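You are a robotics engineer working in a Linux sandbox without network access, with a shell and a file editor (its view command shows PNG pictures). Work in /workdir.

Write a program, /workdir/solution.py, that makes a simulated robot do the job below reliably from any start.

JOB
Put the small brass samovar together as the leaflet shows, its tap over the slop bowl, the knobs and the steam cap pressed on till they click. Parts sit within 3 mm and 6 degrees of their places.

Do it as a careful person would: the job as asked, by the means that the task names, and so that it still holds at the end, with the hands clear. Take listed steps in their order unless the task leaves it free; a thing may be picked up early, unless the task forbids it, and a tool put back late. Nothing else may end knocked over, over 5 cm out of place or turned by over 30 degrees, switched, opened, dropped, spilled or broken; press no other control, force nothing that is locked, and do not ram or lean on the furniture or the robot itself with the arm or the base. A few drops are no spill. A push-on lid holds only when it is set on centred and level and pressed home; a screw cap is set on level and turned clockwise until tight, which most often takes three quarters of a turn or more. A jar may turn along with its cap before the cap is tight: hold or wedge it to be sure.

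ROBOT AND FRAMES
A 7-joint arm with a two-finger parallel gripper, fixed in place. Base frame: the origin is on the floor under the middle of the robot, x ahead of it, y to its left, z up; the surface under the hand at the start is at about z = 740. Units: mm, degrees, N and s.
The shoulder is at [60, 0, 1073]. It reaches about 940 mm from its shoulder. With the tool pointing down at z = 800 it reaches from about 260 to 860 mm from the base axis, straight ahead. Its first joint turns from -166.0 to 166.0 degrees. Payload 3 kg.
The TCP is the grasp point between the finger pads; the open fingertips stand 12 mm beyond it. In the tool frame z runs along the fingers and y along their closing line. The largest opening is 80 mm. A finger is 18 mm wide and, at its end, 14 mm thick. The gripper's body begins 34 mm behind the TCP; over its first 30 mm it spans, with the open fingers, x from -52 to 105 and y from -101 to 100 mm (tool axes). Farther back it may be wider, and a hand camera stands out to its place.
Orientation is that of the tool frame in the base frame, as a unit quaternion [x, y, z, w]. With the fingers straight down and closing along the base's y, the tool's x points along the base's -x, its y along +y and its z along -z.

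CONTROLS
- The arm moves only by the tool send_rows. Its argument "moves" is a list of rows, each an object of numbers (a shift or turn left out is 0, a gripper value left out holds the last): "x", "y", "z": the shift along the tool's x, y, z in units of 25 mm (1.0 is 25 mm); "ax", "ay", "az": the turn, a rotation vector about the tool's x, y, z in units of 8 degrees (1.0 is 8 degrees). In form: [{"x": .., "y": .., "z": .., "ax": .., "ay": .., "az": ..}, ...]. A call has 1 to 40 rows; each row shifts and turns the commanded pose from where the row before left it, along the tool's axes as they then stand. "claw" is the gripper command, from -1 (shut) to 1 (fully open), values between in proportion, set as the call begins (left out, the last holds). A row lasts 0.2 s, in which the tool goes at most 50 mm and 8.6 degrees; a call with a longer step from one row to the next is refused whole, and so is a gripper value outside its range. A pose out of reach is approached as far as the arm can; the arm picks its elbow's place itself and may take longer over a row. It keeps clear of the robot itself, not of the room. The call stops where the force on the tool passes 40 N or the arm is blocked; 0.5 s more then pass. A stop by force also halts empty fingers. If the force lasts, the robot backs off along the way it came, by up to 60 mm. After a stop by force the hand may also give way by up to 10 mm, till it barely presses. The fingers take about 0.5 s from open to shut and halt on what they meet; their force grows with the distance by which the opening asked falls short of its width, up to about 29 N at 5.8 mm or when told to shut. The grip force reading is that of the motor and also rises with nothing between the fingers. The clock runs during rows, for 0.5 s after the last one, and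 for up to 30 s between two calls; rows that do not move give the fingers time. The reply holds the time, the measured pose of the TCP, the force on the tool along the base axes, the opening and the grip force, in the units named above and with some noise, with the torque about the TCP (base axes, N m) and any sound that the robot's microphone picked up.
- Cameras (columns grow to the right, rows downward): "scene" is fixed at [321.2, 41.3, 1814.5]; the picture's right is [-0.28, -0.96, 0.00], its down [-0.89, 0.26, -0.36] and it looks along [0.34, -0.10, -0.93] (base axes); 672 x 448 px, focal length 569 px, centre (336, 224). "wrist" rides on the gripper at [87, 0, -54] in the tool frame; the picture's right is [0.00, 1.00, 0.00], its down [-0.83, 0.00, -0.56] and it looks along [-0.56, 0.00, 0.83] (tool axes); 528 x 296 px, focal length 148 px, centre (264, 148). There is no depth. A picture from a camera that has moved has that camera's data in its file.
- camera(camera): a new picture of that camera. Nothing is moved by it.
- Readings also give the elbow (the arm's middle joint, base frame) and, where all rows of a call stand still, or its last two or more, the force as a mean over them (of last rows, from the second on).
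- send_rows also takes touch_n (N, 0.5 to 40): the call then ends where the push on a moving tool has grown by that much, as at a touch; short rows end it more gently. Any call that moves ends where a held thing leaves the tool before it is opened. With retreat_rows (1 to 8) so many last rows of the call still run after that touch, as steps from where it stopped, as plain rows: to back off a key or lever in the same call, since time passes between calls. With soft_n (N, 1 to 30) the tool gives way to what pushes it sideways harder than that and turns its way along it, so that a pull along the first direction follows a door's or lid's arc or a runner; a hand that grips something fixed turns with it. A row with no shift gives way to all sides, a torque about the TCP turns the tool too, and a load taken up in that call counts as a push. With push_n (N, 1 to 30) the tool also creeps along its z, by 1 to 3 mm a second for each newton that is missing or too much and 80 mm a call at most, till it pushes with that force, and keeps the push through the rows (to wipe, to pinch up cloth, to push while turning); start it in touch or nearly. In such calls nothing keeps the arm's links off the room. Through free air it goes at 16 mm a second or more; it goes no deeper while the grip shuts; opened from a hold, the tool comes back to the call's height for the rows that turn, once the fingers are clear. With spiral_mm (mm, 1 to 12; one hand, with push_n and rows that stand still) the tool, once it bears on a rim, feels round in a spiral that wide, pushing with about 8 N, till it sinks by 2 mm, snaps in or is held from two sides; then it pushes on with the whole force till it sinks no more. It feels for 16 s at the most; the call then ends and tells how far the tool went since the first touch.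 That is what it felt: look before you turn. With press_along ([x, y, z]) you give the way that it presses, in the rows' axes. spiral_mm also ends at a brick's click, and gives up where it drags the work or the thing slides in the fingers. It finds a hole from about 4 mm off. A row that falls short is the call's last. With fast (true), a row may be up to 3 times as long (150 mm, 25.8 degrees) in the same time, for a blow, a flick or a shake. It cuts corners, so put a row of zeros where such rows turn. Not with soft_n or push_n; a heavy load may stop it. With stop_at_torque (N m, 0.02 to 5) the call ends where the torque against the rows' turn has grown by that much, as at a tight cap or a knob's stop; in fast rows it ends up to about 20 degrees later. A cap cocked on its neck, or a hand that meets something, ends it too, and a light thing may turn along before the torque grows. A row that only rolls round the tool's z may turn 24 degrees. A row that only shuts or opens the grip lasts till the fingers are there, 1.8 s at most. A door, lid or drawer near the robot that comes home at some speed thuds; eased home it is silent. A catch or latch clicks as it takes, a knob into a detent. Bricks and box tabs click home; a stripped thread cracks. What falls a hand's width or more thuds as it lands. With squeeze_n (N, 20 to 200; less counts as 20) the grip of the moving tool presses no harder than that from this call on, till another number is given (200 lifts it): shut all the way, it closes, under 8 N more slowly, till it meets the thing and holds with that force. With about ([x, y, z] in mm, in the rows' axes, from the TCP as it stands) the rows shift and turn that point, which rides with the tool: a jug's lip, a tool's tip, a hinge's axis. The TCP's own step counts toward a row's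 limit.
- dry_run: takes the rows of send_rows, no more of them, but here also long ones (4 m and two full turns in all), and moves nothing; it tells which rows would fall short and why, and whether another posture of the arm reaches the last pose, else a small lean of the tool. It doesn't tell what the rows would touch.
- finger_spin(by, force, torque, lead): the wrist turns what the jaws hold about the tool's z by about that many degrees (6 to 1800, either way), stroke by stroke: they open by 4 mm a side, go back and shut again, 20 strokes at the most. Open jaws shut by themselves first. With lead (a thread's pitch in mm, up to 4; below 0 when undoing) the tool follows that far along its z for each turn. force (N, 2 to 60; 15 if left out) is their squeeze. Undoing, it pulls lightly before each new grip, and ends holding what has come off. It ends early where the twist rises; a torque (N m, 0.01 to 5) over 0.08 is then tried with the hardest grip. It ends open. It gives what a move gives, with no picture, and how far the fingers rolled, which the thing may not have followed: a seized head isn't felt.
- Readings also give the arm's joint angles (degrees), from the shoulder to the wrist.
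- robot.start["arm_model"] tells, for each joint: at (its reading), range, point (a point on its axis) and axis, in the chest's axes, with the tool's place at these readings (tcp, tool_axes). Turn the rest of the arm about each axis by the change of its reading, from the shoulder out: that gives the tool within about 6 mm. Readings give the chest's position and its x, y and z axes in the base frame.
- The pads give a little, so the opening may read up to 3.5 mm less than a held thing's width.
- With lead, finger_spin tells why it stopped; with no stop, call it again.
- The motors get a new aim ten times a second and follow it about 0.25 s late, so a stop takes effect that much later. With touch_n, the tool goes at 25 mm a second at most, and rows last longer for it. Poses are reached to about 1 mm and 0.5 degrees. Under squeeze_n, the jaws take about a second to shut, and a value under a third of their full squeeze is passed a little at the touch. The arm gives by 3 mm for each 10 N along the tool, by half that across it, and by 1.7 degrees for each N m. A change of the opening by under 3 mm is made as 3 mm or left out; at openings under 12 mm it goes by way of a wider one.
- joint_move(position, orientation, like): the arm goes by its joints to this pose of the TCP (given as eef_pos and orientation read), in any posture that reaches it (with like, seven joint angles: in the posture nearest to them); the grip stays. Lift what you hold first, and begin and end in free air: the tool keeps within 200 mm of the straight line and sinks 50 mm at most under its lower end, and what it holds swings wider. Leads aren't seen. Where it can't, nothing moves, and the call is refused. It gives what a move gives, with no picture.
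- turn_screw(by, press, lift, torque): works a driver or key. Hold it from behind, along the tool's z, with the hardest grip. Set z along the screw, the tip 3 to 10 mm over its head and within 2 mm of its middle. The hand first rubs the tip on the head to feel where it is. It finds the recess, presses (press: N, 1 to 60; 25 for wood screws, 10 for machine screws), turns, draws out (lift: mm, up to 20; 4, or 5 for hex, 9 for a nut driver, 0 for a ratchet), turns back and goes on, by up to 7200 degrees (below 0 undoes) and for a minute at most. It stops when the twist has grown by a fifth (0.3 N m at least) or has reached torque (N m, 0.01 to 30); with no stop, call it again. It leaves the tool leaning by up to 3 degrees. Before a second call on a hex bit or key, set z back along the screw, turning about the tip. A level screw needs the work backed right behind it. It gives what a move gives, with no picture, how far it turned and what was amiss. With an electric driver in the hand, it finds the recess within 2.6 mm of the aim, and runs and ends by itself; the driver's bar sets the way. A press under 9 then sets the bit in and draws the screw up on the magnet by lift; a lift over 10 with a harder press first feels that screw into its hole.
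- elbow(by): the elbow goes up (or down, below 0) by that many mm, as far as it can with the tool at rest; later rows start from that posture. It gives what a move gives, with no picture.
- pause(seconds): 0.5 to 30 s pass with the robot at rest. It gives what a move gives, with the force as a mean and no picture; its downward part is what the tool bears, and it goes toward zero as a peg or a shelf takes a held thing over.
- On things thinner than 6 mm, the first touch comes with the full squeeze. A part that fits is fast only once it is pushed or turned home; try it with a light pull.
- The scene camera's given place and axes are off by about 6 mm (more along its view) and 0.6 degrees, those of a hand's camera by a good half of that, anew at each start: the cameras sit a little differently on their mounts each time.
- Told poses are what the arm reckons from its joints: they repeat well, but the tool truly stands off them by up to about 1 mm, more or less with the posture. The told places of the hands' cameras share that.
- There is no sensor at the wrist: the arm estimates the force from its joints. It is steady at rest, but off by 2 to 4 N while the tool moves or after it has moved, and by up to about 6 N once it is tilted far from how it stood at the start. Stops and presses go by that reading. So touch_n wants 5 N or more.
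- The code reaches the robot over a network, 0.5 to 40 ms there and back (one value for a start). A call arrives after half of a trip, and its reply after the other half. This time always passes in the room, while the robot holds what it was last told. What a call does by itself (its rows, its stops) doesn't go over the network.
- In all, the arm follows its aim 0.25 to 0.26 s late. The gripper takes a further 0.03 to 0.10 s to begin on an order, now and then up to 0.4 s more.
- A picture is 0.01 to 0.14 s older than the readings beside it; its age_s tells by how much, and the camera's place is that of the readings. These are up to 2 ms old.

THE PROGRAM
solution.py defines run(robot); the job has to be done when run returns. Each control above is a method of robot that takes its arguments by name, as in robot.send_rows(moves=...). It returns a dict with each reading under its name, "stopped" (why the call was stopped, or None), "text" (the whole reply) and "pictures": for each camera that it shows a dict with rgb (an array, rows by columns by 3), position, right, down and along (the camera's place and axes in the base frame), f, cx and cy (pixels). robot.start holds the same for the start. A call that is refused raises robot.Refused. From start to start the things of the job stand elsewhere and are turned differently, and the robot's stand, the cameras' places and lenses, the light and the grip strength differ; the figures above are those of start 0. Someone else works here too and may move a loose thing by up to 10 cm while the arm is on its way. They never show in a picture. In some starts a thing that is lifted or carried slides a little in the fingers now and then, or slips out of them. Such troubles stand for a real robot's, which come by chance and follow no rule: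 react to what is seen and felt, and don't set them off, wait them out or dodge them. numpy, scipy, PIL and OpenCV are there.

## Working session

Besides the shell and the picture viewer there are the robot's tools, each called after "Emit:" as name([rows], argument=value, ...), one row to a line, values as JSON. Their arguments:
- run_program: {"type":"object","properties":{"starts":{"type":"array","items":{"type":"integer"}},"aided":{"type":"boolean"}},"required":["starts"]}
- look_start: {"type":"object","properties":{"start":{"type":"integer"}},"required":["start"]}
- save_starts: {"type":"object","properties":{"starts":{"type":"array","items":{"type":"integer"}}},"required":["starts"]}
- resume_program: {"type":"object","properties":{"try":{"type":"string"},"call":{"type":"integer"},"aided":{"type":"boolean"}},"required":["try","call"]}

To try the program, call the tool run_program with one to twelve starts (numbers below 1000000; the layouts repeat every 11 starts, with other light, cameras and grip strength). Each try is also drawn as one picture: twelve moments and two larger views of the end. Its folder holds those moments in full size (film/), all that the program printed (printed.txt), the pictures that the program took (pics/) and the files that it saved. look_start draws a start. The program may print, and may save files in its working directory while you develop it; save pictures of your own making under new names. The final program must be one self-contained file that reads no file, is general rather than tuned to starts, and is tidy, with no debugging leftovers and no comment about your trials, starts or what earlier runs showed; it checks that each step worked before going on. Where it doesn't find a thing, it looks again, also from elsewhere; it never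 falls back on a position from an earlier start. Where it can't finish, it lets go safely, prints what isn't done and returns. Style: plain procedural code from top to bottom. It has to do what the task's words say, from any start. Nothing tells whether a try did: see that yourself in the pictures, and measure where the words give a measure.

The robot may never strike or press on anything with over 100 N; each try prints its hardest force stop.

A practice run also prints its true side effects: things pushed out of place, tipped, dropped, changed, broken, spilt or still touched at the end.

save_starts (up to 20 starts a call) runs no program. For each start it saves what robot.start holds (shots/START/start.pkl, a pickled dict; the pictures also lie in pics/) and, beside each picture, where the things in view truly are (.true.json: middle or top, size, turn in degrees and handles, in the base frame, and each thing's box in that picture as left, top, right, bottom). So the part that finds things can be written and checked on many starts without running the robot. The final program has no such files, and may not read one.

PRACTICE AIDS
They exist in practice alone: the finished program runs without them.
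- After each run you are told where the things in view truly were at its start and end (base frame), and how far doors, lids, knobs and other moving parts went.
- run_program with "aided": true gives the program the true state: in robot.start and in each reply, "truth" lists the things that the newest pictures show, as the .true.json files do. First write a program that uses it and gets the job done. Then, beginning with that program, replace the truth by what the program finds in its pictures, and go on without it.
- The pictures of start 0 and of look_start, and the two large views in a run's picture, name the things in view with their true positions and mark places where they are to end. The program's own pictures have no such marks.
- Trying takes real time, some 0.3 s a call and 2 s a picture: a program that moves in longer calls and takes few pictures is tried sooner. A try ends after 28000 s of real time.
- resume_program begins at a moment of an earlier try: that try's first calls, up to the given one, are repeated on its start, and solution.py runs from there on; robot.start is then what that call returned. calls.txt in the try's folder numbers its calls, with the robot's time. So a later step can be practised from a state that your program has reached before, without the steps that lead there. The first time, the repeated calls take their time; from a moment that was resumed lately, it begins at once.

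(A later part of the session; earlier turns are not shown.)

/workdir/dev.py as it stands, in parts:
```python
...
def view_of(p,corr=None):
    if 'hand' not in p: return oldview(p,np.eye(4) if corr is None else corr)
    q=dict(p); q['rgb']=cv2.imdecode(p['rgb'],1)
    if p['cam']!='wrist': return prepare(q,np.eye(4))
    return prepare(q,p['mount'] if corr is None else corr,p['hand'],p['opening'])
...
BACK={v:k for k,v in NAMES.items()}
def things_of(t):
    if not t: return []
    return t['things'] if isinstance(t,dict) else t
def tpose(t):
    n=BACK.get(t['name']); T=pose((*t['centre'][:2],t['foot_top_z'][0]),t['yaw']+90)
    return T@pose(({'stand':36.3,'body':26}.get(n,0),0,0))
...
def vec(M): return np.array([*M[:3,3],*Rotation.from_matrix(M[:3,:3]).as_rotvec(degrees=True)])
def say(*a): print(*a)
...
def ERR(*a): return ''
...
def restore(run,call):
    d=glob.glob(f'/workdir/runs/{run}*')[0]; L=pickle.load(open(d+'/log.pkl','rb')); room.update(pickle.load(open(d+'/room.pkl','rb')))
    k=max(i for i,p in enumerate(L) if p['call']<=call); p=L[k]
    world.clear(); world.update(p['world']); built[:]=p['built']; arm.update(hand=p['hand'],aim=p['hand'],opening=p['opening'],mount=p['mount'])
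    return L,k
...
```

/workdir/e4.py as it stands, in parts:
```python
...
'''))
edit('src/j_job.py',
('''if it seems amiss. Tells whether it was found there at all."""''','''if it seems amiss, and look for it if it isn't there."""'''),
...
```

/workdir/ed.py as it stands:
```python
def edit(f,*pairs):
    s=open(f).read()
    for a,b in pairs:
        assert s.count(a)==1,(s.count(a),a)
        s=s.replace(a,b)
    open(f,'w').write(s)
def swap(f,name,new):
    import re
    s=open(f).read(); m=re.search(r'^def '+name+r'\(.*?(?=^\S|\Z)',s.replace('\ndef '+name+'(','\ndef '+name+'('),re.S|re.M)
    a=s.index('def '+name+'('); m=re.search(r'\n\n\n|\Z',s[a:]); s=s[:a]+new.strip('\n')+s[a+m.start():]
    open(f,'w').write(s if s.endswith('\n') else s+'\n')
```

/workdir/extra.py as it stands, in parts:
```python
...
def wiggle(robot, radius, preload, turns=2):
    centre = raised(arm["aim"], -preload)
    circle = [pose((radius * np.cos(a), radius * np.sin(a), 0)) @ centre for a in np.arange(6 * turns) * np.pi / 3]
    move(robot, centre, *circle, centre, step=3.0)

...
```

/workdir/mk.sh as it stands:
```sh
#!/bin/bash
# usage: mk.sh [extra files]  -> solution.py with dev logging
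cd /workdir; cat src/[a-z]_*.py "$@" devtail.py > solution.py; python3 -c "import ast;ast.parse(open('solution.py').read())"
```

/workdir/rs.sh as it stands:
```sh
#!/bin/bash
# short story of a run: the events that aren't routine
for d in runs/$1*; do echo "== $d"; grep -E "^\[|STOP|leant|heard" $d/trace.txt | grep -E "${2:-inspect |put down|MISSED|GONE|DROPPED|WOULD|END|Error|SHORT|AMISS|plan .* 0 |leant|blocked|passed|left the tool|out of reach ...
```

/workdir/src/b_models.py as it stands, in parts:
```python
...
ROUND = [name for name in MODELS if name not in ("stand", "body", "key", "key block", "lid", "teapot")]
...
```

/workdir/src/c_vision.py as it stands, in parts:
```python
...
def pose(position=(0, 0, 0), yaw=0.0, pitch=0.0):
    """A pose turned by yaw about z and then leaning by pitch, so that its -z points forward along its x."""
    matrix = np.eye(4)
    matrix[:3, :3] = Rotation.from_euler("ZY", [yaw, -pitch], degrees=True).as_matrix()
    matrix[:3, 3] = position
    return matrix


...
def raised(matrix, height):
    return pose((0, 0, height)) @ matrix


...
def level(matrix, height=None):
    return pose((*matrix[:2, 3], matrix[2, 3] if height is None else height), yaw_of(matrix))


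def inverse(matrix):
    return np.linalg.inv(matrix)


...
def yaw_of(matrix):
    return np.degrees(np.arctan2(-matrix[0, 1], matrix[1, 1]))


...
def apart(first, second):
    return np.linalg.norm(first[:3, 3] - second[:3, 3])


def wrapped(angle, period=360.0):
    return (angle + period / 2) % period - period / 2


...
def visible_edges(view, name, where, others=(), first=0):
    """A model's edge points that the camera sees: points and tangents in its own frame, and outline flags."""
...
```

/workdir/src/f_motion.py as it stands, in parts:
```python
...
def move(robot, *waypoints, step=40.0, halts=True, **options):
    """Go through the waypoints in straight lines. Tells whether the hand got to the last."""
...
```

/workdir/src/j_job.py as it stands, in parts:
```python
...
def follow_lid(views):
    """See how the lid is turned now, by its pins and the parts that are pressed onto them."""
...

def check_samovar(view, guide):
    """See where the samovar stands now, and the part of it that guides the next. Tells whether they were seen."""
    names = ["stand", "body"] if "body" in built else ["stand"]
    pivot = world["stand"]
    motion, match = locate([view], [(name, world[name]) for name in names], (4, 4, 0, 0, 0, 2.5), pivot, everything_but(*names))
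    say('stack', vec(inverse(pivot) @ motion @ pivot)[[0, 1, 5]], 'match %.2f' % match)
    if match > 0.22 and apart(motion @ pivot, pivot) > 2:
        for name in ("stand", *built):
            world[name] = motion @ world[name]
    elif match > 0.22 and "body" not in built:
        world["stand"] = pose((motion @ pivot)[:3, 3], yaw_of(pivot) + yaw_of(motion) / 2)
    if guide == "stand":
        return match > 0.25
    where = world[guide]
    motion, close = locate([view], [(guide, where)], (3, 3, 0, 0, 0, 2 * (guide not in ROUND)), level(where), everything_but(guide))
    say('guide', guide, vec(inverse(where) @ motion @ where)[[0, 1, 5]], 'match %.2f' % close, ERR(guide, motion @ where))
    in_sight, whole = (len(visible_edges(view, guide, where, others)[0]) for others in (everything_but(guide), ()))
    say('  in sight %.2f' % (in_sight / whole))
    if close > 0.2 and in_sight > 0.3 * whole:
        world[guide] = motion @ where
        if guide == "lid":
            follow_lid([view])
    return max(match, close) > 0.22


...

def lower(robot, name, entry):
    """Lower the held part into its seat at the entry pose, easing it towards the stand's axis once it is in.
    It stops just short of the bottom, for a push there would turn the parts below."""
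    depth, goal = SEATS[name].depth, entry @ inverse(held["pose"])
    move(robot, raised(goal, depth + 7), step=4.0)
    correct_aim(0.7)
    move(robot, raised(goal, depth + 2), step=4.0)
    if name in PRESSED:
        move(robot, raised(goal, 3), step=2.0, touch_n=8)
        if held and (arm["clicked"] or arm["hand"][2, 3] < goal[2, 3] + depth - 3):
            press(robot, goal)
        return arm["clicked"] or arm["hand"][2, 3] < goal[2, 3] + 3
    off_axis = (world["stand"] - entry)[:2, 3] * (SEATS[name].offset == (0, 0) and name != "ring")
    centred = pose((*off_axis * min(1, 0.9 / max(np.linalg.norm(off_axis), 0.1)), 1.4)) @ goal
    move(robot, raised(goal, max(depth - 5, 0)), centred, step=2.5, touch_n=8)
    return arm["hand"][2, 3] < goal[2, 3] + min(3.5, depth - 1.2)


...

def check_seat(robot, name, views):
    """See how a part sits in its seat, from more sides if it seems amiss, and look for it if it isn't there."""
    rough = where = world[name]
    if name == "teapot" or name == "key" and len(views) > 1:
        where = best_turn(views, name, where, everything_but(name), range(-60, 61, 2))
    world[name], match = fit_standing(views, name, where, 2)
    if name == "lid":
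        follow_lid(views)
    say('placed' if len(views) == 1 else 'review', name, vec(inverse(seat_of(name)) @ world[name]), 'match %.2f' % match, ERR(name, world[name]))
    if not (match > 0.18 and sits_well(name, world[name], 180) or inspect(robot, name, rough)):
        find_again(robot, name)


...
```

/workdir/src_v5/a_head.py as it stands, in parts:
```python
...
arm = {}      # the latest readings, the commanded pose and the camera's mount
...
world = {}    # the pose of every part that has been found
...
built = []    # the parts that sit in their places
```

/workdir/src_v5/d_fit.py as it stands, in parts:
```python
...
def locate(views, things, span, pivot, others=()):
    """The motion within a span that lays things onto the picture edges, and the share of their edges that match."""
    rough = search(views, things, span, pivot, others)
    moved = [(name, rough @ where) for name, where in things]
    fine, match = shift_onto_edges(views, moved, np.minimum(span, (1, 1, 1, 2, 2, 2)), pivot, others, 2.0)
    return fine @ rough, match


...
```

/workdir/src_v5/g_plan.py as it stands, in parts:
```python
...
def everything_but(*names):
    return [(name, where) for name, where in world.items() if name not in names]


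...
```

Emit:
resume_program(try="033_start21", call=331, aided=true)

```text
start 21: the program ran to its end; ended at 713 s after 111 calls; force stops 0; side effects: none; picture: runs/034_start21/film.png
truly, at the start (base frame, mm): samovar stand middle [724.0, 15.0, 753.0], turned -90.0 degrees; slop bowl middle [568.0, 62.0, 753.0], turned -100.0 degrees; ash cup middle [631.0, 195.0, 751.0], turned -92.0 degrees; draught collar middle [539.0, 305.0, 762.0], turned -119.0 degrees; fire grate middle [632.0, 406.0, 751.0], turned -88.0 degrees; samovar body middle [776.0, 198.0, 788.0], turned -95.0 degrees; fire tube middle [810.0, 391.0, 808.0], turned -127.0 degrees; tap key middle [527.0, -41.0, 772.0], turned -82.0 degrees; rim ring middle [802.0, -167.0, 748.0], turned -82.0 degrees; brass lid middle [804.0, -375.0, 753.0], turned -80.0 degrees; samovar crown middle [688.0, -118.0, 760.0], turned -92.0 degrees; flowered teapot middle [672.0, -247.0, 768.0], turned -88.0 degrees; leaf sieve middle [694.0, -386.0, 760.0], turned -112.0 degrees; china lid middle [580.0, -386.0, 754.0], turned -56.0 degrees; lid knob middle [466.0, -84.0, 751.0], turned -121.0 degrees; lid knob middle [621.0, -147.0, 751.0], turned -63.0 degrees
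truly, at the end (base frame, mm): samovar stand middle [724.0, 15.0, 753.0], turned -90.0 degrees; slop bowl middle [656.0, 16.0, 757.0], turned -115.0 degrees; draught collar middle [761.0, 14.0, 778.0], turned -118.0 degrees; samovar body middle [734.0, 14.0, 838.0], turned -89.0 degrees; fire tube middle [760.0, 15.0, 862.0], turned -155.0 degrees; tap key middle [676.0, 13.0, 842.0], turned -89.0 degrees; rim ring middle [760.0, 16.0, 887.0], turned -155.0 degrees; brass lid middle [761.0, 15.0, 903.0], turned -81.0 degrees; samovar crown middle [688.0, -118.0, 760.0], turned -92.0 degrees; flowered teapot middle [672.0, -247.0, 768.0], turned -88.0 degrees; leaf sieve middle [694.0, -386.0, 760.0], turned -112.0 degrees; china lid middle [580.0, -386.0, 754.0], turned -56.0 degrees; lid knob middle [755.0, 56.0, 912.0], turned 53.0 degrees; lid knob middle [767.0, -25.0, 914.0], turned -136.0 degrees; steam cap middle [802.0, 22.0, 910.0], turned -64.0 degrees; key block middle [527.0, -41.0, 753.0], turned -82.0 degrees
Not done: second knob, crown, teapot, sieve, china lid
```

```bash
cd /workdir; grep -E "EXP|held |\] lid " runs/034_start21/trace.txt | sed -E 's/ +/ /g; s/\[ /[/g' | cut -c1-100
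```

```text
[12] held second knob [1.3 -1.6] match 0.27 [-0.1 -0.7 -2.9] 0.26
[12] lid [-0.1 0. 0.8] match 0.34 err [0.5 -0.2 -0. ] -0.1
[16] EXP (1.2, 2.0) (0, 0) h 7.9 F 9.1 -> h 1.8 F 1.7
[18] held second knob [1.1 -0.8] match 0.44 [-0.7 0. -3.7] 0.47
[18] lid [-0. 0.1 -0.4] match 0.35 err [0.8 -0.3 -0. ] -0.4
[21] EXP (1.2, 2.0) (1.2, 0) h 3.6 F 0.4 -> h 3.6 F 0.4
[23] held second knob [1.3 -0.9] match 0.26 [-0.2 -0.1 -3.1] 0.29
[23] lid [-0. -0. -0.2] match 0.34 err [1.1 -0.4 -0. ] -0.8
[27] EXP (1.2, 2.0) (-1.2, 0) h 7.7 F 5.9 -> h 1.7 F 0.0
[29] held second knob [0.5 0. ] match 0.41 [-1.4 0.7 -4.4] 0.44
[29] lid [-0. -0. 0.3] match 0.37 err [0.2 0.3 -0. ] -1.0
[33] EXP (1.2, 2.0) (0, 1.2) h 7.4 F 8.6 -> h 2.0 F 0.6
[35] held second knob [2. -0.7] match 0.32 [-0.1 0.1 -4.1] 0.35
[35] lid [-0. 0. 1.1] match 0.36 err [0.6 -0.3 -0. ] -1.2
[38] EXP (1.2, 2.0) (0, -1.2) h 3.1 F 0.0 -> h 3.1 F 0.0
[40] held second knob [0.6 -0.5] match 0.54 [-0.1 -0.6 -3.9] 0.55
[40] lid [-0.2 0. 1.2] match 0.33 err [0.6 0.1 -0. ] 0.9
[43] EXP (1.2, 2.0) (2.2, 0) h 3.4 F 1.2 -> h 3.4 F 1.2
[45] held second knob [0.6 -0.3] match 0.37 [-0.9 0. -4.4] 0.40
[45] lid [-0.2 -0. 1.2] match 0.34 err [1. 0.7 -0. ] 1.1
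[49] EXP (0.8, 2.5) (0, 0) h 8.0 F 8.2 -> h 6.9 F 10.8
[51] held second knob [0.6 0.1] match 0.34 [-0.2 -0. -4.1] 0.38
[51] lid [-0.1 0. 1.2] match 0.37 err [0.6 0.2 -0. ] 1.0
[55] EXP (0.8, 2.5) (1.2, 0) h 7.4 F 2.9 -> h 4.4 F 1.6
[57] held second knob [1. -0.9] match 0.35 [-0.1 -0.6 -3.7] 0.39
[57] lid [-0.2 0. 1.1] match 0.34 err [-0. -0.2 -0. ] 1.1
[61] EXP (0.8, 2.5) (-1.2, 0) h 8.6 F 8.0 -> h 8.6 F 13.6
[63] held second knob [0.8 -0.3] match 0.48 [0.6 -0.6 -3.5] 0.47
[63] lid [-0. 0. -0.1] match 0.36 err [0.2 -0.6 -0. ] -0.6
[67] EXP (0.8, 2.5) (0, 1.2) h 8.3 F 7.4 -> h 7.1 F 11.3
[69] held second knob [0.7 0.1] match 0.45 [-1. 0.2 -6.9] 0.47
[69] lid [-0. 0.1 0.4] match 0.37 err [0.3 0.2 -0. ] 0.3
[72] EXP (0.8, 2.5) (0, -1.2) h 6.4 F 2.1 -> h 6.4 F 2.1
[74] held second knob [0.2 0.3] match 0.41 [-1.1 0.1 -7.1] 0.45
[74] lid [0. 0. -0.3] match 0.39 err [1.1 0.3 -0. ] -0.2
[77] EXP (0.8, 2.5) (2.2, 0) h 3.4 F 1.7 -> h 3.4 F 1.7
[79] held second knob [-0.1 -0.4] match 0.19 [-0.8 -0.8 -4. ] 0.25
[79] lid [-0. 0. 0.2] match 0.38 err [1.3 -0.2 -0. ] -0.7
[83] EXP (1.6, 1.5) (0, 0) h 7.1 F 8.2 -> h 2.4 F 0.9
[85] held second knob [0.5 -0.4] match 0.33 [-0.9 -0.6 -6.9] 0.36
[85] lid [-0.1 0. 1. ] match 0.35 err [0.7 0.1 -0. ] -0.5
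[88] EXP (1.6, 1.5) (1.2, 0) h 3.2 F 2.0 -> h 3.2 F 2.0
[90] held second knob [0.3 -0.3] match 0.49 [-1. -0.4 -6.9] 0.50
[90] lid [-0.1 -0. -0.2] match 0.36 err [0.6 -0.1 -0. ] -0.4
[94] EXP (1.6, 1.5) (-1.2, 0) h 7.6 F 7.6 -> h 2.2 F 2.3
[96] held second knob [1.8 -0.7] match 0.49 [-0.2 -0.5 -7.2] 0.48
[96] lid [-0.1 0. 1.8] match 0.32 err [0.7 -0.3 -0. ] 1.4
[100] EXP (1.6, 1.5) (0, 1.2) h 8.2 F 1.8 -> h 6.6 F 2.3
[102] held second knob [2. -1.4] match 0.31 [-0.9 -0.9 -8. ] 0.38
[102] lid [-0. 0. 1.2] match 0.34 err [0.8 0.2 -0. ] 1.1
[105] EXP (1.6, 1.5) (0, -1.2) h 6.1 F 5.8 -> h 6.1 F 5.8
[107] held second knob [0.9 -0.5] match 0.21 [-1.7 -0.1 -7.5] 0.26
[107] lid [0. 0. -0.6] match 0.35 err [0.8 0.1 -0. ] -0.0
[110] EXP (1.6, 1.5) (2.2, 0) h 4.0 F 1.7 -> h 4.0 F 1.7
```

```bash
cd /workdir; python3 - <<'E'
from ed import *
edit('src/j_job.py',
('''def lower(robot, name, entry):''','''def wiggle(robot, centre):
    """Go round a tiny circle and back, which lets a part that bears on the chamfer of its pin slip over it."""
    angles = np.radians([*range(0, 361, 60), *range(300, -1, -60)])
    move(robot, centre, *(pose((1.3 * np.cos(a), 1.3 * np.sin(a), 0)) @ centre for a in angles), centre, step=3.0)


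def lower(robot, name, entry):'''),
('''        move(robot, raised(goal, 3), step=2.0, touch_n=8)
''','''        move(robot, raised(goal, 3), step=2.0, touch_n=8)
        if held and depth - 4 < arm["hand"][2, 3] - goal[2, 3] < depth - 0.7:
            say('WIGGLE from %.1f' % (arm["hand"][2, 3] - goal[2, 3]))
            wiggle(robot, raised(goal, depth - 7))
'''))
swap('src/j_job.py','check_samovar','''
def follow_stand(views):
    """See where the samovar stands now, and give the match. One picture of the body's round outline can show
    no more than a large shift."""
    names, pivot = ["stand", "body"] if "body" in built else ["stand"], world["stand"]
    motion, match = locate(views, [(name, world[name]) for name in names], (5, 5, 0, 0, 0, 2.5), pivot, everything_but(*names))
    say('stack', len(views), vec(inverse(pivot) @ motion @ pivot)[[0, 1, 5]], 'match %.2f' % match, ERR('stand', motion @ pivot))
    if match > 0.22 and apart(motion @ pivot, pivot) > 3.5:
        world.update((name, motion @ world[name]) for name in ("stand", *built))
    elif match > 0.22 and (len(views) > 1 or "body" not in built):
        world["stand"] = pose((motion @ pivot)[:3, 3], yaw_of(pivot) + yaw_of(motion) / 2)
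    return match


def check_samovar(view, guide):
    """See where the samovar stands now, and the part of it that guides the next. Tells whether they were seen."""
    match = follow_stand([view])
    if guide == "stand":
        return match > 0.25
    where = world[guide]
    motion, close = locate([view], [(guide, where)], (3, 3, 0, 0, 0, 2 * (guide not in ROUND)), level(where), everything_but(guide))
    say('guide', guide, vec(inverse(where) @ motion @ where)[[0, 1, 5]], 'match %.2f' % close, ERR(guide, motion @ where))
    in_sight, whole = (len(visible_edges(view, guide, where, others)[0]) for others in (everything_but(guide), ()))
    say('  in sight %.2f' % (in_sight / whole))
    if close > 0.2 and in_sight > 0.3 * whole:
        world[guide] = motion @ where
        if guide == "lid":
            follow_lid([view])
    return max(match, close) > 0.22
''')
E
cat > t43.py <<'E'
from dev import *
# multi-view stand fits in the review views, against the truth
for d in sorted(glob.glob('runs/033_*')+glob.glob('runs/030_*')):
    run=d[5:]; L,k=restore(run,9999); idx=[i for i,p in enumerate(L) if 'review/look_round' in p['tag']]
    out=[]
    for j in range(0,len(idx)-2,3):
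        ps=[L[i] for i in idx[j:j+3]]; world.clear(); world.update(ps[0]['world']); built[:]=ps[0]['built']
        vs=[view_of(p) for p in ps]; names=['stand','body']; pivot=world['stand']
        tr={t['name']:tpose(t) for p in L[:idx[j]+3] for t in things_of(p['truth']) if t['name'] in BACK}
        U=tr['samovar stand']
        m,q=locate(vs,[(n,world[n]) for n in names],(5,5,0,0,0,2.5),pivot,everything_but(*names))
        m1,q1=locate(vs,[('stand',pivot)],(5,5,0,0,0,2.5),pivot,everything_but('stand'))
        e=lambda T:'(%.1f %.1f %.1f)'%(*(T-U)[:2,3],wrapped(yaw_of(T)-yaw_of(U)))
        out.append(f'{e(pivot)}>{e(m@pivot)}{q:.2f}|{e(m1@pivot)}{q1:.2f}')
    print(run,'  '.join(out[::2]))
E
python3 t43.py
```

```text
030_start11 
030_start12 
030_start13 
030_start15 
030_start16 
030_start4 
033_start21 (-0.5 -0.7 -0.2)>(-0.4 -1.0 -0.4)0.40|(-0.6 -0.5 -0.2)0.43  (-0.5 -0.7 -0.2)>(-0.4 -0.5 -0.1)0.36|(-0.9 -0.4 -0.1)0.39  (-0.5 -0.7 -0.2)>(-0.1 -0.6 -0.5)0.34|(-0.5 0.1 -0.3)0.37
033_start23 (0.0 -0.2 0.0)>(-0.6 -0.0 -0.1)0.40|(-0.3 -0.1 -0.1)0.43  (0.0 -0.2 0.0)>(-0.4 0.3 -0.3)0.35|(-0.2 -0.5 0.1)0.34  (0.0 -0.2 0.0)>(-0.8 -0.1 0.1)0.34|(-0.5 0.5 0.1)0.37
033_start24 (-0.6 -0.1 0.0)>(-0.2 0.3 0.3)0.40|(0.2 0.4 0.1)0.52  (-0.6 -0.1 0.0)>(-0.5 -0.1 0.3)0.40|(-0.5 -0.2 -0.2)0.38  (-0.6 -0.1 0.0)>(-0.6 0.0 -0.1)0.37|(-0.3 0.5 -0.0)0.39
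033_start25 (0.7 -0.1 -0.0)>(0.1 -0.2 -0.1)0.42|(-0.1 -0.2 -0.3)0.48  (0.7 -0.1 -0.0)>(-0.1 0.1 -0.2)0.42|(-0.4 0.6 -0.0)0.43  (0.7 -0.1 -0.0)>(-0.3 0.6 0.2)0.40|(-0.5 0.5 0.1)0.44
033_start26 (-0.3 -0.5 -0.0)>(-0.4 -0.2 0.1)0.42|(-0.5 -0.5 0.0)0.53  (-0.3 -0.5 -0.0)>(-0.8 -0.3 -0.2)0.41|(-0.8 -0.7 0.1)0.46  (-0.3 -0.5 -0.0)>(-0.3 -0.4 -0.3)0.42|(-0.1 -0.6 0.1)0.51
033_start27 (1.5 0.5 0.0)>(-0.3 0.0 -1.3)0.38|(-0.3 -0.6 -0.5)0.48  (-1.4 0.3 -0.9)>(-0.3 0.6 -0.5)0.36|(-0.7 -0.6 -0.5)0.38  (-1.4 0.3 -0.9)>(-0.7 0.6 -0.3)0.34|(0.1 0.3 -0.2)0.46
```

```bash
cd /workdir; python3 - <<'E'
from ed import *
edit('src/j_job.py',('''    check_seat(robot, name, views)
''','''    follow_stand(views)
    check_seat(robot, name, views)
'''))
E
./mk.sh
```

```text
(no output)
```

Emit:
run_program(starts=[28,29,30,31,32,33,34,35], aided=true)

```text
start 28: the program ran to its end; ended at 1042 s after 600 calls; force stops 0; side effects: none; picture: runs/035_start28/film.png
truly, at the start (base frame, mm): samovar stand middle [756.0, -12.0, 753.0], turned -91.0 degrees; slop bowl middle [620.0, 121.0, 753.0], turned -82.0 degrees; ash cup middle [628.0, 247.0, 751.0], turned -94.0 degrees; draught collar middle [489.0, 246.0, 762.0], turned -67.0 degrees; fire grate middle [498.0, 382.0, 751.0], turned -72.0 degrees; samovar body middle [786.0, 225.0, 788.0], turned -80.0 degrees; fire tube middle [831.0, 391.0, 808.0], turned -107.0 degrees; tap key middle [526.0, 17.0, 772.0], turned -114.0 degrees; rim ring middle [805.0, -186.0, 748.0], turned -95.0 degrees; brass lid middle [834.0, -335.0, 753.0], turned -113.0 degrees; samovar crown middle [671.0, -145.0, 760.0], turned -95.0 degrees; flowered teapot middle [657.0, -260.0, 768.0], turned -101.0 degrees; leaf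 sieve middle [705.0, -403.0, 760.0], turned -69.0 degrees; china lid middle [484.0, -274.0, 754.0], turned -125.0 degrees; lid knob middle [577.0, -126.0, 751.0], turned -67.0 degrees; lid knob middle [573.0, -205.0, 751.0], turned -97.0 degrees
truly, at the end (base frame, mm): samovar stand middle [756.0, -12.0, 753.0], turned -91.0 degrees; slop bowl middle [689.0, -11.0, 757.0], turned -99.0 degrees; draught collar middle [793.0, -13.0, 778.0], turned -99.0 degrees; samovar body middle [767.0, -12.0, 838.0], turned -91.0 degrees; tap key middle [710.0, -11.0, 842.0], turned -92.0 degrees; rim ring middle [794.0, -12.0, 887.0], turned 128.0 degrees; brass lid middle [793.0, -13.0, 903.0], turned -101.0 degrees; samovar crown middle [793.0, -14.0, 936.0], turned -81.0 degrees; flowered teapot middle [793.0, -14.0, 974.0], turned -91.0 degrees; leaf sieve middle [793.0, -14.0, 992.0], turned -41.0 degrees; china lid middle [793.0, -13.0, 1019.0], turned -98.0 degrees; lid knob middle [786.0, -54.0, 912.0], turned -157.0 degrees; lid knob middle [801.0, 27.0, 912.0], turned -170.0 degrees; key block middle [526.0, 17.0, 753.0], turned -114.0 degrees
Not done: lid

start 29: the program ran to its end; ended at 736 s after 404 calls; force stops 0; side effects: none; picture: runs/035_start29/film.png
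truly, at the start (base frame, mm): samovar stand middle [745.0, 4.0, 753.0], turned -88.0 degrees; slop bowl middle [542.0, 121.0, 753.0], turned -114.0 degrees; ash cup middle [636.0, 200.0, 751.0], turned -72.0 degrees; draught collar middle [524.0, 323.0, 762.0], turned -69.0 degrees; fire grate middle [568.0, 411.0, 751.0], turned -63.0 degrees; samovar body middle [791.0, 227.0, 788.0], turned -79.0 degrees; fire tube middle [709.0, 390.0, 808.0], turned -65.0 degrees; tap key middle [515.0, -46.0, 772.0], turned -103.0 degrees; rim ring middle [835.0, -212.0, 748.0], turned -78.0 degrees; brass lid middle [836.0, -355.0, 753.0], turned -86.0 degrees; samovar crown middle [628.0, -123.0, 760.0], turned -98.0 degrees; flowered teapot middle [655.0, -256.0, 768.0], turned -94.0 degrees; leaf sieve middle [700.0, -397.0, 760.0], turned -118.0 degrees; china lid middle [523.0, -349.0, 754.0], turned -114.0 degrees; lid knob middle [543.0, -142.0, 751.0], turned -80.0 degrees; lid knob middle [485.0, -150.0, 751.0], turned -98.0 degrees
truly, at the end (base frame, mm): samovar stand middle [745.0, 4.0, 753.0], turned -88.0 degrees; slop bowl middle [677.0, 1.0, 757.0], turned -127.0 degrees; draught collar middle [781.0, 6.0, 778.0], turned -97.0 degrees; samovar body middle [755.0, 4.0, 838.0], turned -88.0 degrees; tap key middle [697.0, 3.0, 842.0], turned -88.0 degrees; rim ring middle [781.0, 5.0, 887.0], turned -106.0 degrees; brass lid middle [780.0, 5.0, 903.0], turned -87.0 degrees; samovar crown middle [781.0, 5.0, 936.0], turned -81.0 degrees; flowered teapot middle [781.0, 5.0, 974.0], turned -89.0 degrees; leaf sieve middle [781.0, 5.0, 992.0], turned -87.0 degrees; china lid middle [781.0, 5.0, 1019.0], turned -82.0 degrees; lid knob middle [778.0, 46.0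, 912.0], turned 27.0 degrees; lid knob middle [782.0, -36.0, 912.0], turned -156.0 degrees; key block middle [515.0, -46.0, 753.0], turned -103.0 degrees

start 30: the program ran to its end; ended at 740 s after 402 calls; force stops 0; side effects: none; picture: runs/035_start30/film.png
truly, at the start (base frame, mm): samovar stand middle [719.0, 13.0, 753.0], turned -89.0 degrees; slop bowl middle [539.0, 113.0, 753.0], turned -84.0 degrees; ash cup middle [526.0, 233.0, 751.0], turned -70.0 degrees; draught collar middle [606.0, 319.0, 762.0], turned -62.0 degrees; fire grate middle [707.0, 448.0, 751.0], turned -62.0 degrees; samovar body middle [771.0, 222.0, 788.0], turned -109.0 degrees; fire tube middle [696.0, 371.0, 808.0], turned -110.0 degrees; tap key middle [525.0, -20.0, 772.0], turned -94.0 degrees; rim ring middle [842.0, -151.0, 748.0], turned -63.0 degrees; brass lid middle [815.0, -335.0, 753.0], turned -56.0 degrees; samovar crown middle [676.0, -108.0, 760.0], turned -82.0 degrees; flowered teapot middle [664.0, -251.0, 768.0], turned -104.0 degrees; leaf sieve middle [658.0, -362.0, 760.0], turned -83.0 degrees; china lid middle [487.0, -298.0, 754.0], turned -96.0 degrees; lid knob middle [575.0, -165.0, 751.0], turned -59.0 degrees; lid knob middle [575.0, -275.0, 751.0], turned -112.0 degrees
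truly, at the end (base frame, mm): samovar stand middle [719.0, 13.0, 753.0], turned -89.0 degrees; slop bowl middle [651.0, 11.0, 757.0], turned -99.0 degrees; draught collar middle [755.0, 13.0, 778.0], turned -91.0 degrees; samovar body middle [730.0, 13.0, 838.0], turned -89.0 degrees; tap key middle [672.0, 12.0, 842.0], turned -89.0 degrees; rim ring middle [756.0, 14.0, 887.0], turned -32.0 degrees; brass lid middle [756.0, 15.0, 903.0], turned -86.0 degrees; samovar crown middle [755.0, 14.0, 936.0], turned -126.0 degrees; flowered teapot middle [755.0, 13.0, 974.0], turned -89.0 degrees; leaf sieve middle [755.0, 14.0, 992.0], turned -52.0 degrees; china lid middle [755.0, 13.0, 1019.0], turned -65.0 degrees; lid knob middle [753.0, 56.0, 912.0], turned 32.0 degrees; lid knob middle [759.0, -26.0, 912.0], turned 173.0 degrees; key block middle [525.0, -20.0, 753.0], turned -94.0 degrees

start 31: the program ran to its end; ended at 756 s after 416 calls; force stops 0; side effects: none; picture: runs/035_start31/film.png
truly, at the start (base frame, mm): samovar stand middle [740.0, 11.0, 753.0], turned -86.0 degrees; slop bowl middle [543.0, 4.0, 753.0], turned -89.0 degrees; ash cup middle [471.0, 168.0, 751.0], turned -56.0 degrees; draught collar middle [491.0, 297.0, 762.0], turned -84.0 degrees; fire grate middle [630.0, 315.0, 751.0], turned -70.0 degrees; samovar body middle [808.0, 222.0, 788.0], turned -118.0 degrees; fire tube middle [732.0, 431.0, 808.0], turned -122.0 degrees; tap key middle [569.0, -74.0, 772.0], turned -97.0 degrees; rim ring middle [849.0, -149.0, 748.0], turned -99.0 degrees; brass lid middle [798.0, -338.0, 753.0], turned -88.0 degrees; samovar crown middle [697.0, -140.0, 760.0], turned -85.0 degrees; flowered teapot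 middle [668.0, -259.0, 768.0], turned -95.0 degrees; leaf sieve middle [672.0, -373.0, 760.0], turned -80.0 degrees; china lid middle [558.0, -400.0, 754.0], turned -79.0 degrees; lid knob middle [499.0, -109.0, 751.0], turned -60.0 degrees; lid knob middle [629.0, -147.0, 751.0], turned -88.0 degrees
truly, at the end (base frame, mm): samovar stand middle [740.0, 11.0, 753.0], turned -86.0 degrees; slop bowl middle [672.0, 6.0, 757.0], turned -55.0 degrees; draught collar middle [776.0, 13.0, 778.0], turned -109.0 degrees; samovar body middle [750.0, 11.0, 838.0], turned -86.0 degrees; tap key middle [693.0, 6.0, 842.0], turned -87.0 degrees; rim ring middle [775.0, 13.0, 887.0], turned 115.0 degrees; brass lid middle [774.0, 13.0, 903.0], turned -88.0 degrees; samovar crown middle [775.0, 13.0, 936.0], turned -95.0 degrees; flowered teapot middle [775.0, 14.0, 974.0], turned -86.0 degrees; leaf sieve middle [775.0, 13.0, 992.0], turned -46.0 degrees; china lid middle [775.0, 14.0, 1019.0], turned -30.0 degrees; lid knob middle [773.0, 54.0, 912.0], turned 33.0 degrees; lid knob middle [776.0, -28.0, 912.0], turned -144.0 degrees; key block middle [569.0, -74.0, 753.0], turned -97.0 degrees

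start 32: the program ran to its end; ended at 758 s after 414 calls; force stops 0; side effects: none; picture: runs/035_start32/film.png
truly, at the start (base frame, mm): samovar stand middle [724.0, 15.0, 753.0], turned -90.0 degrees; slop bowl middle [568.0, 62.0, 753.0], turned -100.0 degrees; ash cup middle [631.0, 195.0, 751.0], turned -92.0 degrees; draught collar middle [539.0, 305.0, 762.0], turned -119.0 degrees; fire grate middle [632.0, 407.0, 751.0], turned -88.0 degrees; samovar body middle [776.0, 199.0, 788.0], turned -95.0 degrees; fire tube middle [810.0, 391.0, 808.0], turned -127.0 degrees; tap key middle [527.0, -41.0, 772.0], turned -82.0 degrees; rim ring middle [802.0, -166.0, 748.0], turned -82.0 degrees; brass lid middle [804.0, -375.0, 753.0], turned -80.0 degrees; samovar crown middle [688.0, -118.0, 760.0], turned -92.0 degrees; flowered teapot middle [672.0, -246.0, 768.0], turned -88.0 degrees; leaf sieve middle [694.0, -385.0, 760.0], turned -112.0 degrees; china lid middle [580.0, -386.0, 754.0], turned -56.0 degrees; lid knob middle [466.0, -84.0, 751.0], turned -121.0 degrees; lid knob middle [621.0, -147.0, 751.0], turned -63.0 degrees
truly, at the end (base frame, mm): samovar stand middle [724.0, 15.0, 753.0], turned -90.0 degrees; slop bowl middle [656.0, 16.0, 757.0], turned -116.0 degrees; draught collar middle [759.0, 16.0, 778.0], turned -118.0 degrees; samovar body middle [734.0, 15.0, 838.0], turned -90.0 degrees; tap key middle [677.0, 14.0, 842.0], turned -91.0 degrees; rim ring middle [760.0, 15.0, 887.0], turned -171.0 degrees; brass lid middle [759.0, 15.0, 903.0], turned -88.0 degrees; samovar crown middle [759.0, 15.0, 936.0], turned -122.0 degrees; flowered teapot middle [759.0, 16.0, 974.0], turned -89.0 degrees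; leaf sieve middle [759.0, 15.0, 992.0], turned -82.0 degrees; china lid middle [759.0, 15.0, 1019.0], turned -25.0 degrees; lid knob middle [758.0, 56.0, 912.0], turned -46.0 degrees; lid knob middle [761.0, -26.0, 912.0], turned -138.0 degrees; key block middle [527.0, -41.0, 753.0], turned -82.0 degrees

start 33: the program ran to its end; ended at 697 s after 389 calls; force stops 0; side effects: none; picture: runs/035_start33/film.png
truly, at the start (base frame, mm): samovar stand middle [755.0, 3.0, 753.0], turned -100.0 degrees; slop bowl middle [536.0, 48.0, 753.0], turned -57.0 degrees; ash cup middle [545.0, 226.0, 751.0], turned -72.0 degrees; draught collar middle [677.0, 235.0, 762.0], turned -79.0 degrees; fire grate middle [575.0, 393.0, 751.0], turned -100.0 degrees; samovar body middle [835.0, 233.0, 788.0], turned -100.0 degrees; fire tube middle [698.0, 310.0, 808.0], turned -92.0 degrees; tap key middle [549.0, -101.0, 772.0], turned -86.0 degrees; rim ring middle [857.0, -187.0, 748.0], turned -91.0 degrees; brass lid middle [838.0, -335.0, 753.0], turned -65.0 degrees; samovar crown middle [737.0, -151.0, 760.0], turned -89.0 degrees; flowered teapot middle [688.0, -262.0, 768.0], turned -85.0 degrees; leaf sieve middle [717.0, -369.0, 760.0], turned -85.0 degrees; china lid middle [557.0, -360.0, 754.0], turned -92.0 degrees; lid knob middle [648.0, -146.0, 751.0], turned -59.0 degrees; lid knob middle [470.0, -189.0, 751.0], turned -96.0 degrees
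truly, at the end (base frame, mm): samovar stand middle [755.0, 3.0, 753.0], turned -100.0 degrees; slop bowl middle [689.0, 14.0, 757.0], turned -52.0 degrees; draught collar middle [791.0, -3.0, 778.0], turned -150.0 degrees; samovar body middle [766.0, 1.0, 838.0], turned -101.0 degrees; tap key middle [710.0, 13.0, 842.0], turned -102.0 degrees; rim ring middle [790.0, -3.0, 887.0], turned 168.0 degrees; brass lid middle [789.0, -4.0, 903.0], turned -99.0 degrees; samovar crown middle [790.0, -5.0, 936.0], turned -160.0 degrees; flowered teapot middle [790.0, -5.0, 974.0], turned -101.0 degrees; leaf sieve middle [790.0, -4.0, 992.0], turned -50.0 degrees; china lid middle [791.0, -4.0, 1019.0], turned -57.0 degrees; lid knob middle [782.0, -45.0, 912.0], turned 36.0 degrees; lid knob middle [796.0, 36.0, 912.0], turned -2.0 degrees; key block middle [549.0, -101.0, 753.0], turned -86.0 degrees

start 34: the program ran to its end; ended at 776 s after 424 calls; force stops 0; side effects: none; picture: runs/035_start34/film.png
truly, at the start (base frame, mm): samovar stand middle [792.0, 18.0, 753.0], turned -85.0 degrees; slop bowl middle [617.0, 101.0, 753.0], turned -71.0 degrees; ash cup middle [498.0, 184.0, 751.0], turned -65.0 degrees; draught collar middle [481.0, 264.0, 762.0], turned -114.0 degrees; fire grate middle [609.0, 349.0, 751.0], turned -123.0 degrees; samovar body middle [793.0, 219.0, 788.0], turned -87.0 degrees; fire tube middle [733.0, 405.0, 808.0], turned -71.0 degrees; tap key middle [505.0, -29.0, 772.0], turned -117.0 degrees; rim ring middle [838.0, -194.0, 748.0], turned -81.0 degrees; brass lid middle [845.0, -346.0, 753.0], turned -89.0 degrees; samovar crown middle [611.0, -96.0, 760.0], turned -69.0 degrees; flowered teapot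 middle [679.0, -257.0, 768.0], turned -104.0 degrees; leaf sieve middle [730.0, -368.0, 760.0], turned -87.0 degrees; china lid middle [496.0, -366.0, 754.0], turned -59.0 degrees; lid knob middle [495.0, -136.0, 751.0], turned -74.0 degrees; lid knob middle [601.0, -225.0, 751.0], turned -73.0 degrees
truly, at the end (base frame, mm): samovar stand middle [792.0, 18.0, 753.0], turned -85.0 degrees; slop bowl middle [724.0, 12.0, 757.0], turned -81.0 degrees; draught collar middle [828.0, 21.0, 778.0], turned -139.0 degrees; samovar body middle [802.0, 19.0, 838.0], turned -86.0 degrees; tap key middle [743.0, 16.0, 842.0], turned -87.0 degrees; rim ring middle [827.0, 21.0, 887.0], turned -62.0 degrees; brass lid middle [827.0, 21.0, 903.0], turned -85.0 degrees; samovar crown middle [827.0, 21.0, 936.0], turned -49.0 degrees; flowered teapot middle [826.0, 21.0, 974.0], turned -86.0 degrees; leaf sieve middle [825.0, 21.0, 992.0], turned -53.0 degrees; china lid middle [825.0, 21.0, 1019.0], turned -10.0 degrees; lid knob middle [823.0, 62.0, 912.0], turned 20.0 degrees; lid knob middle [831.0, -20.0, 912.0], turned -129.0 degrees; key block middle [505.0, -29.0, 753.0], turned -117.0 degrees

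start 35: the program ran to its end; ended at 1061 s after 575 calls; force stops 0; side effects: none; picture: runs/035_start35/film.png
truly, at the start (base frame, mm): samovar stand middle [771.0, -14.0, 753.0], turned -92.0 degrees; slop bowl middle [531.0, 26.0, 753.0], turned -62.0 degrees; ash cup middle [503.0, 168.0, 751.0], turned -87.0 degrees; draught collar middle [536.0, 309.0, 762.0], turned -99.0 degrees; fire grate middle [499.0, 399.0, 751.0], turned -126.0 degrees; samovar body middle [738.0, 225.0, 788.0], turned -87.0 degrees; fire tube middle [898.0, 268.0, 808.0], turned -101.0 degrees; tap key middle [591.0, -123.0, 772.0], turned -81.0 degrees; rim ring middle [831.0, -190.0, 748.0], turned -82.0 degrees; brass lid middle [802.0, -343.0, 753.0], turned -80.0 degrees; samovar crown middle [698.0, -146.0, 760.0], turned -89.0 degrees; flowered teapot middle [656.0, -285.0, 768.0], turned -91.0 degrees; leaf sieve middle [683.0, -389.0, 760.0], turned -81.0 degrees; china lid middle [497.0, -283.0, 754.0], turned -67.0 degrees; lid knob middle [497.0, -100.0, 751.0], turned -126.0 degrees; lid knob middle [534.0, -222.0, 751.0], turned -94.0 degrees
truly, at the end (base frame, mm): samovar stand middle [771.0, -14.0, 753.0], turned -92.0 degrees; slop bowl middle [703.0, -11.0, 757.0], turned -66.0 degrees; draught collar middle [807.0, -15.0, 778.0], turned -130.0 degrees; samovar body middle [782.0, -14.0, 838.0], turned -92.0 degrees; tap key middle [725.0, -12.0, 842.0], turned -91.0 degrees; rim ring middle [808.0, -14.0, 887.0], turned -69.0 degrees; brass lid middle [808.0, -13.0, 903.0], turned -100.0 degrees; samovar crown middle [807.0, -14.0, 936.0], turned -91.0 degrees; flowered teapot middle [807.0, -15.0, 974.0], turned -92.0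 degrees; leaf sieve middle [806.0, -15.0, 992.0], turned -53.0 degrees; china lid middle [806.0, -14.0, 1019.0], turned -39.0 degrees; lid knob middle [801.0, -54.0, 912.0], turned -41.0 degrees; lid knob middle [815.0, 27.0, 912.0], turned 33.0 degrees; key block middle [591.0, -123.0, 753.0], turned -81.0 degrees
```

```bash
cd /workdir; W=125 ./rs.sh '035_*' 'inspect |put down|MISSED|GONE|DROPPED|WOULD|END|Error|SHORT|AMISS|RESEAT|TILTED|WIGGLE|pressed F|blocked|passed|out of reach|(placed|review) lid' | grep -v elbow
```

```text
== runs/035_start28
[205] placed lid [-1. 1.1 0. 0. 0. 8.1] match 0.26 err [-2.2 1.3 0. ] 8.9
[205] RESEAT lid
[223] placed lid [1. 1. 0. 0. 0. -2.2] match 0.28 err [-1.2 1.1 0. ] -0.4
[223] RESEAT lid
[241] placed lid [0.1 0.3 -0. 0. 0. 2.6] match 0.33 err [-1.1 0.4 -0. ] -0.5
[312] WIGGLE from 7.0
[332] AMISS key
[332] RESEAT key
[336] GONE ['teapot']
[348] inspect teapot at [732.1 -219.9 768.3] 0.61 [732.2 -217.6 740. ] t0 d0 TRUE [733.0, -219.0, 768.0] t0
[348] RESEAT key
[377] review lid [1.3 1.8 -0. 0. 0. 4.7] match 0.23 err [0.1 -0.1 -0. ] -0.5
[377] AMISS lid
[377] RESEAT lid
[395] placed lid [0.6 -0.5 0. 0. 0. -5.6] match 0.34 err [-1.7 0.7 0. ] 0.2
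[395] RESEAT lid
[397] RESEAT lid
[415] placed lid [0.6 1. 0. 0. 0. 5.4] match 0.40 err [-1.5 1.1 0. ] 91.2
[415] RESEAT lid
[417] RESEAT lid
[435] placed lid [1.4 -0. 0. 0. 0. 11.1] match 0.35 err [-0.8 -0.9 0. ] 0.9
[435] RESEAT lid
[453] placed lid [0.4 0.8 0. 0. 0. -5.9] match 0.34 err [-1.7 0.9 0. ] -0.1
[453] RESEAT lid
[455] RESEAT lid
[473] placed lid [0.4 0.3 0. 0. 0. 10. ] match 0.31 err [-0.8 -0.6 0. ] -0.1
[473] RESEAT lid
[475] RESEAT lid
[477] RESEAT lid
[495] placed lid [0.5 1.1 0. 0. 0. -9.8] match 0.40 err [-0.7 1.2 0. ] 0.0
[495] RESEAT lid
[600] END built 15 pictures 172 cpu 128
== runs/035_start29
[192] placed lid [0.2 -0.6 0. 0. 0. 0.7] match 0.38 err [0.9 0.6 0. ] -0.7
[236] WIGGLE from 8.2
[264] WIGGLE from 7.7
[294] review lid [-0.8 -0.1 -0. 0. 0. 0.9] match 0.36 err [0.9 1.1 -0. ] -0.5
[404] END built 16 pictures 108 cpu 82
== runs/035_start30
[196] placed lid [0.1 0.1 0. 0. 0. -0.3] match 0.40 err [0.5 -0.6 0. ] -0.2
[213] WIGGLE from 5.4
[241] WIGGLE from 7.4
[272] WIGGLE from 7.3
[299] review lid [-0.8 2.7 -0. 0. 0. 3.4] match 0.43 err [-0.4 -0. -0. ] 0.3
[402] END built 16 pictures 107 cpu 86
== runs/035_start31
[176] GONE ['lid']
[188] inspect lid at [757.9 -412.1 750.3] 0.86 [756.9 -412.2 740. ] t0 d0 TRUE [758.0, -411.0, 753.0] t0
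[208] placed lid [1. 0.1 0. 0. 0. -2.1] match 0.38 err [0.7 -1.2 0. ] -1.9
[226] WIGGLE from 5.2
[280] WIGGLE from 7.5
[309] review lid [-1.6 1.2 -0. 0. 0. -2.5] match 0.42 err [0. -0.3 -0. ] -0.2
[416] END built 16 pictures 114 cpu 92
== runs/035_start32
[157] GONE ['ring']
[169] inspect ring at [800.6 -110.7 748.9] 0.61 [800.5 -110.3 740. ] t0 d0 TRUE [800.0, -111.0, 748.0] t0
[211] placed lid [-1. 0.6 0. 0. 0. 0.5] match 0.37 err [1. 0.7 0. ] 0.4
[226] WIGGLE from 6.7
[255] WIGGLE from 8.2
[280] WIGGLE from 8.4
[300] AMISS key
[300] RESEAT key
[311] review lid [-1.3 1.5 -0. 0. 0. 1.7] match 0.42 err [0.6 0.5 -0. ] -0.1
[414] END built 16 pictures 117 cpu 88
== runs/035_start33
[186] placed lid [-0.4 1.1 0. 0. 0. 0.5] match 0.36 err [0.4 -0.3 0. ] 0.3
[202] WIGGLE from 6.0
[283] review lid [-2.6 0.5 0. 0. 0. 0.7] match 0.39 err [0.1 0.4 0. ] -0.4
[389] END built 16 pictures 105 cpu 87
== runs/035_start34
[144] TILTED
[190] placed lid [-0.8 0.2 0. 0. 0. 1.5] match 0.27 err [-0.2 0.3 0. ] 0.7
[206] WIGGLE from 7.7
[207] SHORT (0, 0) [0.1 -0.1 7.5] 8.2
[212] WIGGLE from 7.6
[213] SHORT (0, 0) [0.1 -0.9 7.5] 7.2
[218] WIGGLE from 7.4
[219] SHORT (-1.3, 0) [-1.4 -0.5 6.9] 7.2
[281] WIGGLE from 7.7
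[311] review lid [-0.7 0.7 -0. 0. 0. 1.4] match 0.30 err [-0.2 -0.2 -0. ] 0.5
[374] inspect sieve at [825.5 20.2 992.5] 0.52 [824.2 19.9 972. ] t0 d0 TRUE [825.0, 20.0, 992.0] t0
[424] END built 16 pictures 112 cpu 113
== runs/035_start35
[42] DROPPED slop bowl [546.1 27.9 763.6] yaw -0 tilt 0
[56] inspect slop bowl at [529.5 32.9 753.5] 0.96 [529.7 32.9 740. ] t0 d0 TRUE [530.0, 33.0, 753.0] t0
[223] placed lid [-1.4 1.1 0. 0. 0. 4. ] match 0.36 err [-1.2 0.6 0. ] -0.1
[223] RESEAT lid
[241] placed lid [-0. -0.1 0. 0. 0. -1.8] match 0.37 err [0.2 0.3 0. ] 0.2
[261] inspect steam cap at [574.2 -351.2 748. ] 0.72 [574.4 -350.3 739.3] t5 d-118 None
[264] GONE ['teapot']
[275] inspect teapot at [590.1 -245.2 768.3] 0.66 [590.7 -243.8 740. ] t0 d0 TRUE [591.0, -244.0, 768.0] t0
[312] DROPPED knob [507.9 -3.4 764.6] yaw 59 tilt 0
[324] inspect knob at [458.6 -10.8 751.7] 0.73 [459. -10.5 762. ] t180 d180 TRUE [497.0, -100.0, 751.0] t0
[335] put down knob ('[440. 40. 755.8] yaw -0 tilt 52', 'tilt 108')
[348] inspect knob at [424.2 39.8 750. ] 0.75 [442. 40.3 748. ] t86 d179 TRUE [497.0, -100.0, 751.0] t0
[358] put down knob ('[440. 40. 756.1] yaw -0 tilt 54', 'tilt 20')
[372] inspect knob at [434.9 40.1 753.1] 0.80 [442.2 37.5 740. ] t0 d0 TRUE [497.0, -100.0, 751.0] t0
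[389] WIGGLE from 7.8
[446] review lid [-0.3 -2.1 -0. 0. 0. -5. ] match 0.30 err [-0.2 0.3 -0. ] -0.1
[446] AMISS lid
[446] RESEAT lid
[464] placed lid [-0.2 1.4 0. 0. 0. -9. ] match 0.39 err [0. -0.2 0. ] -1.1
[464] RESEAT lid
[575] END built 16 pictures 163 cpu 142
```

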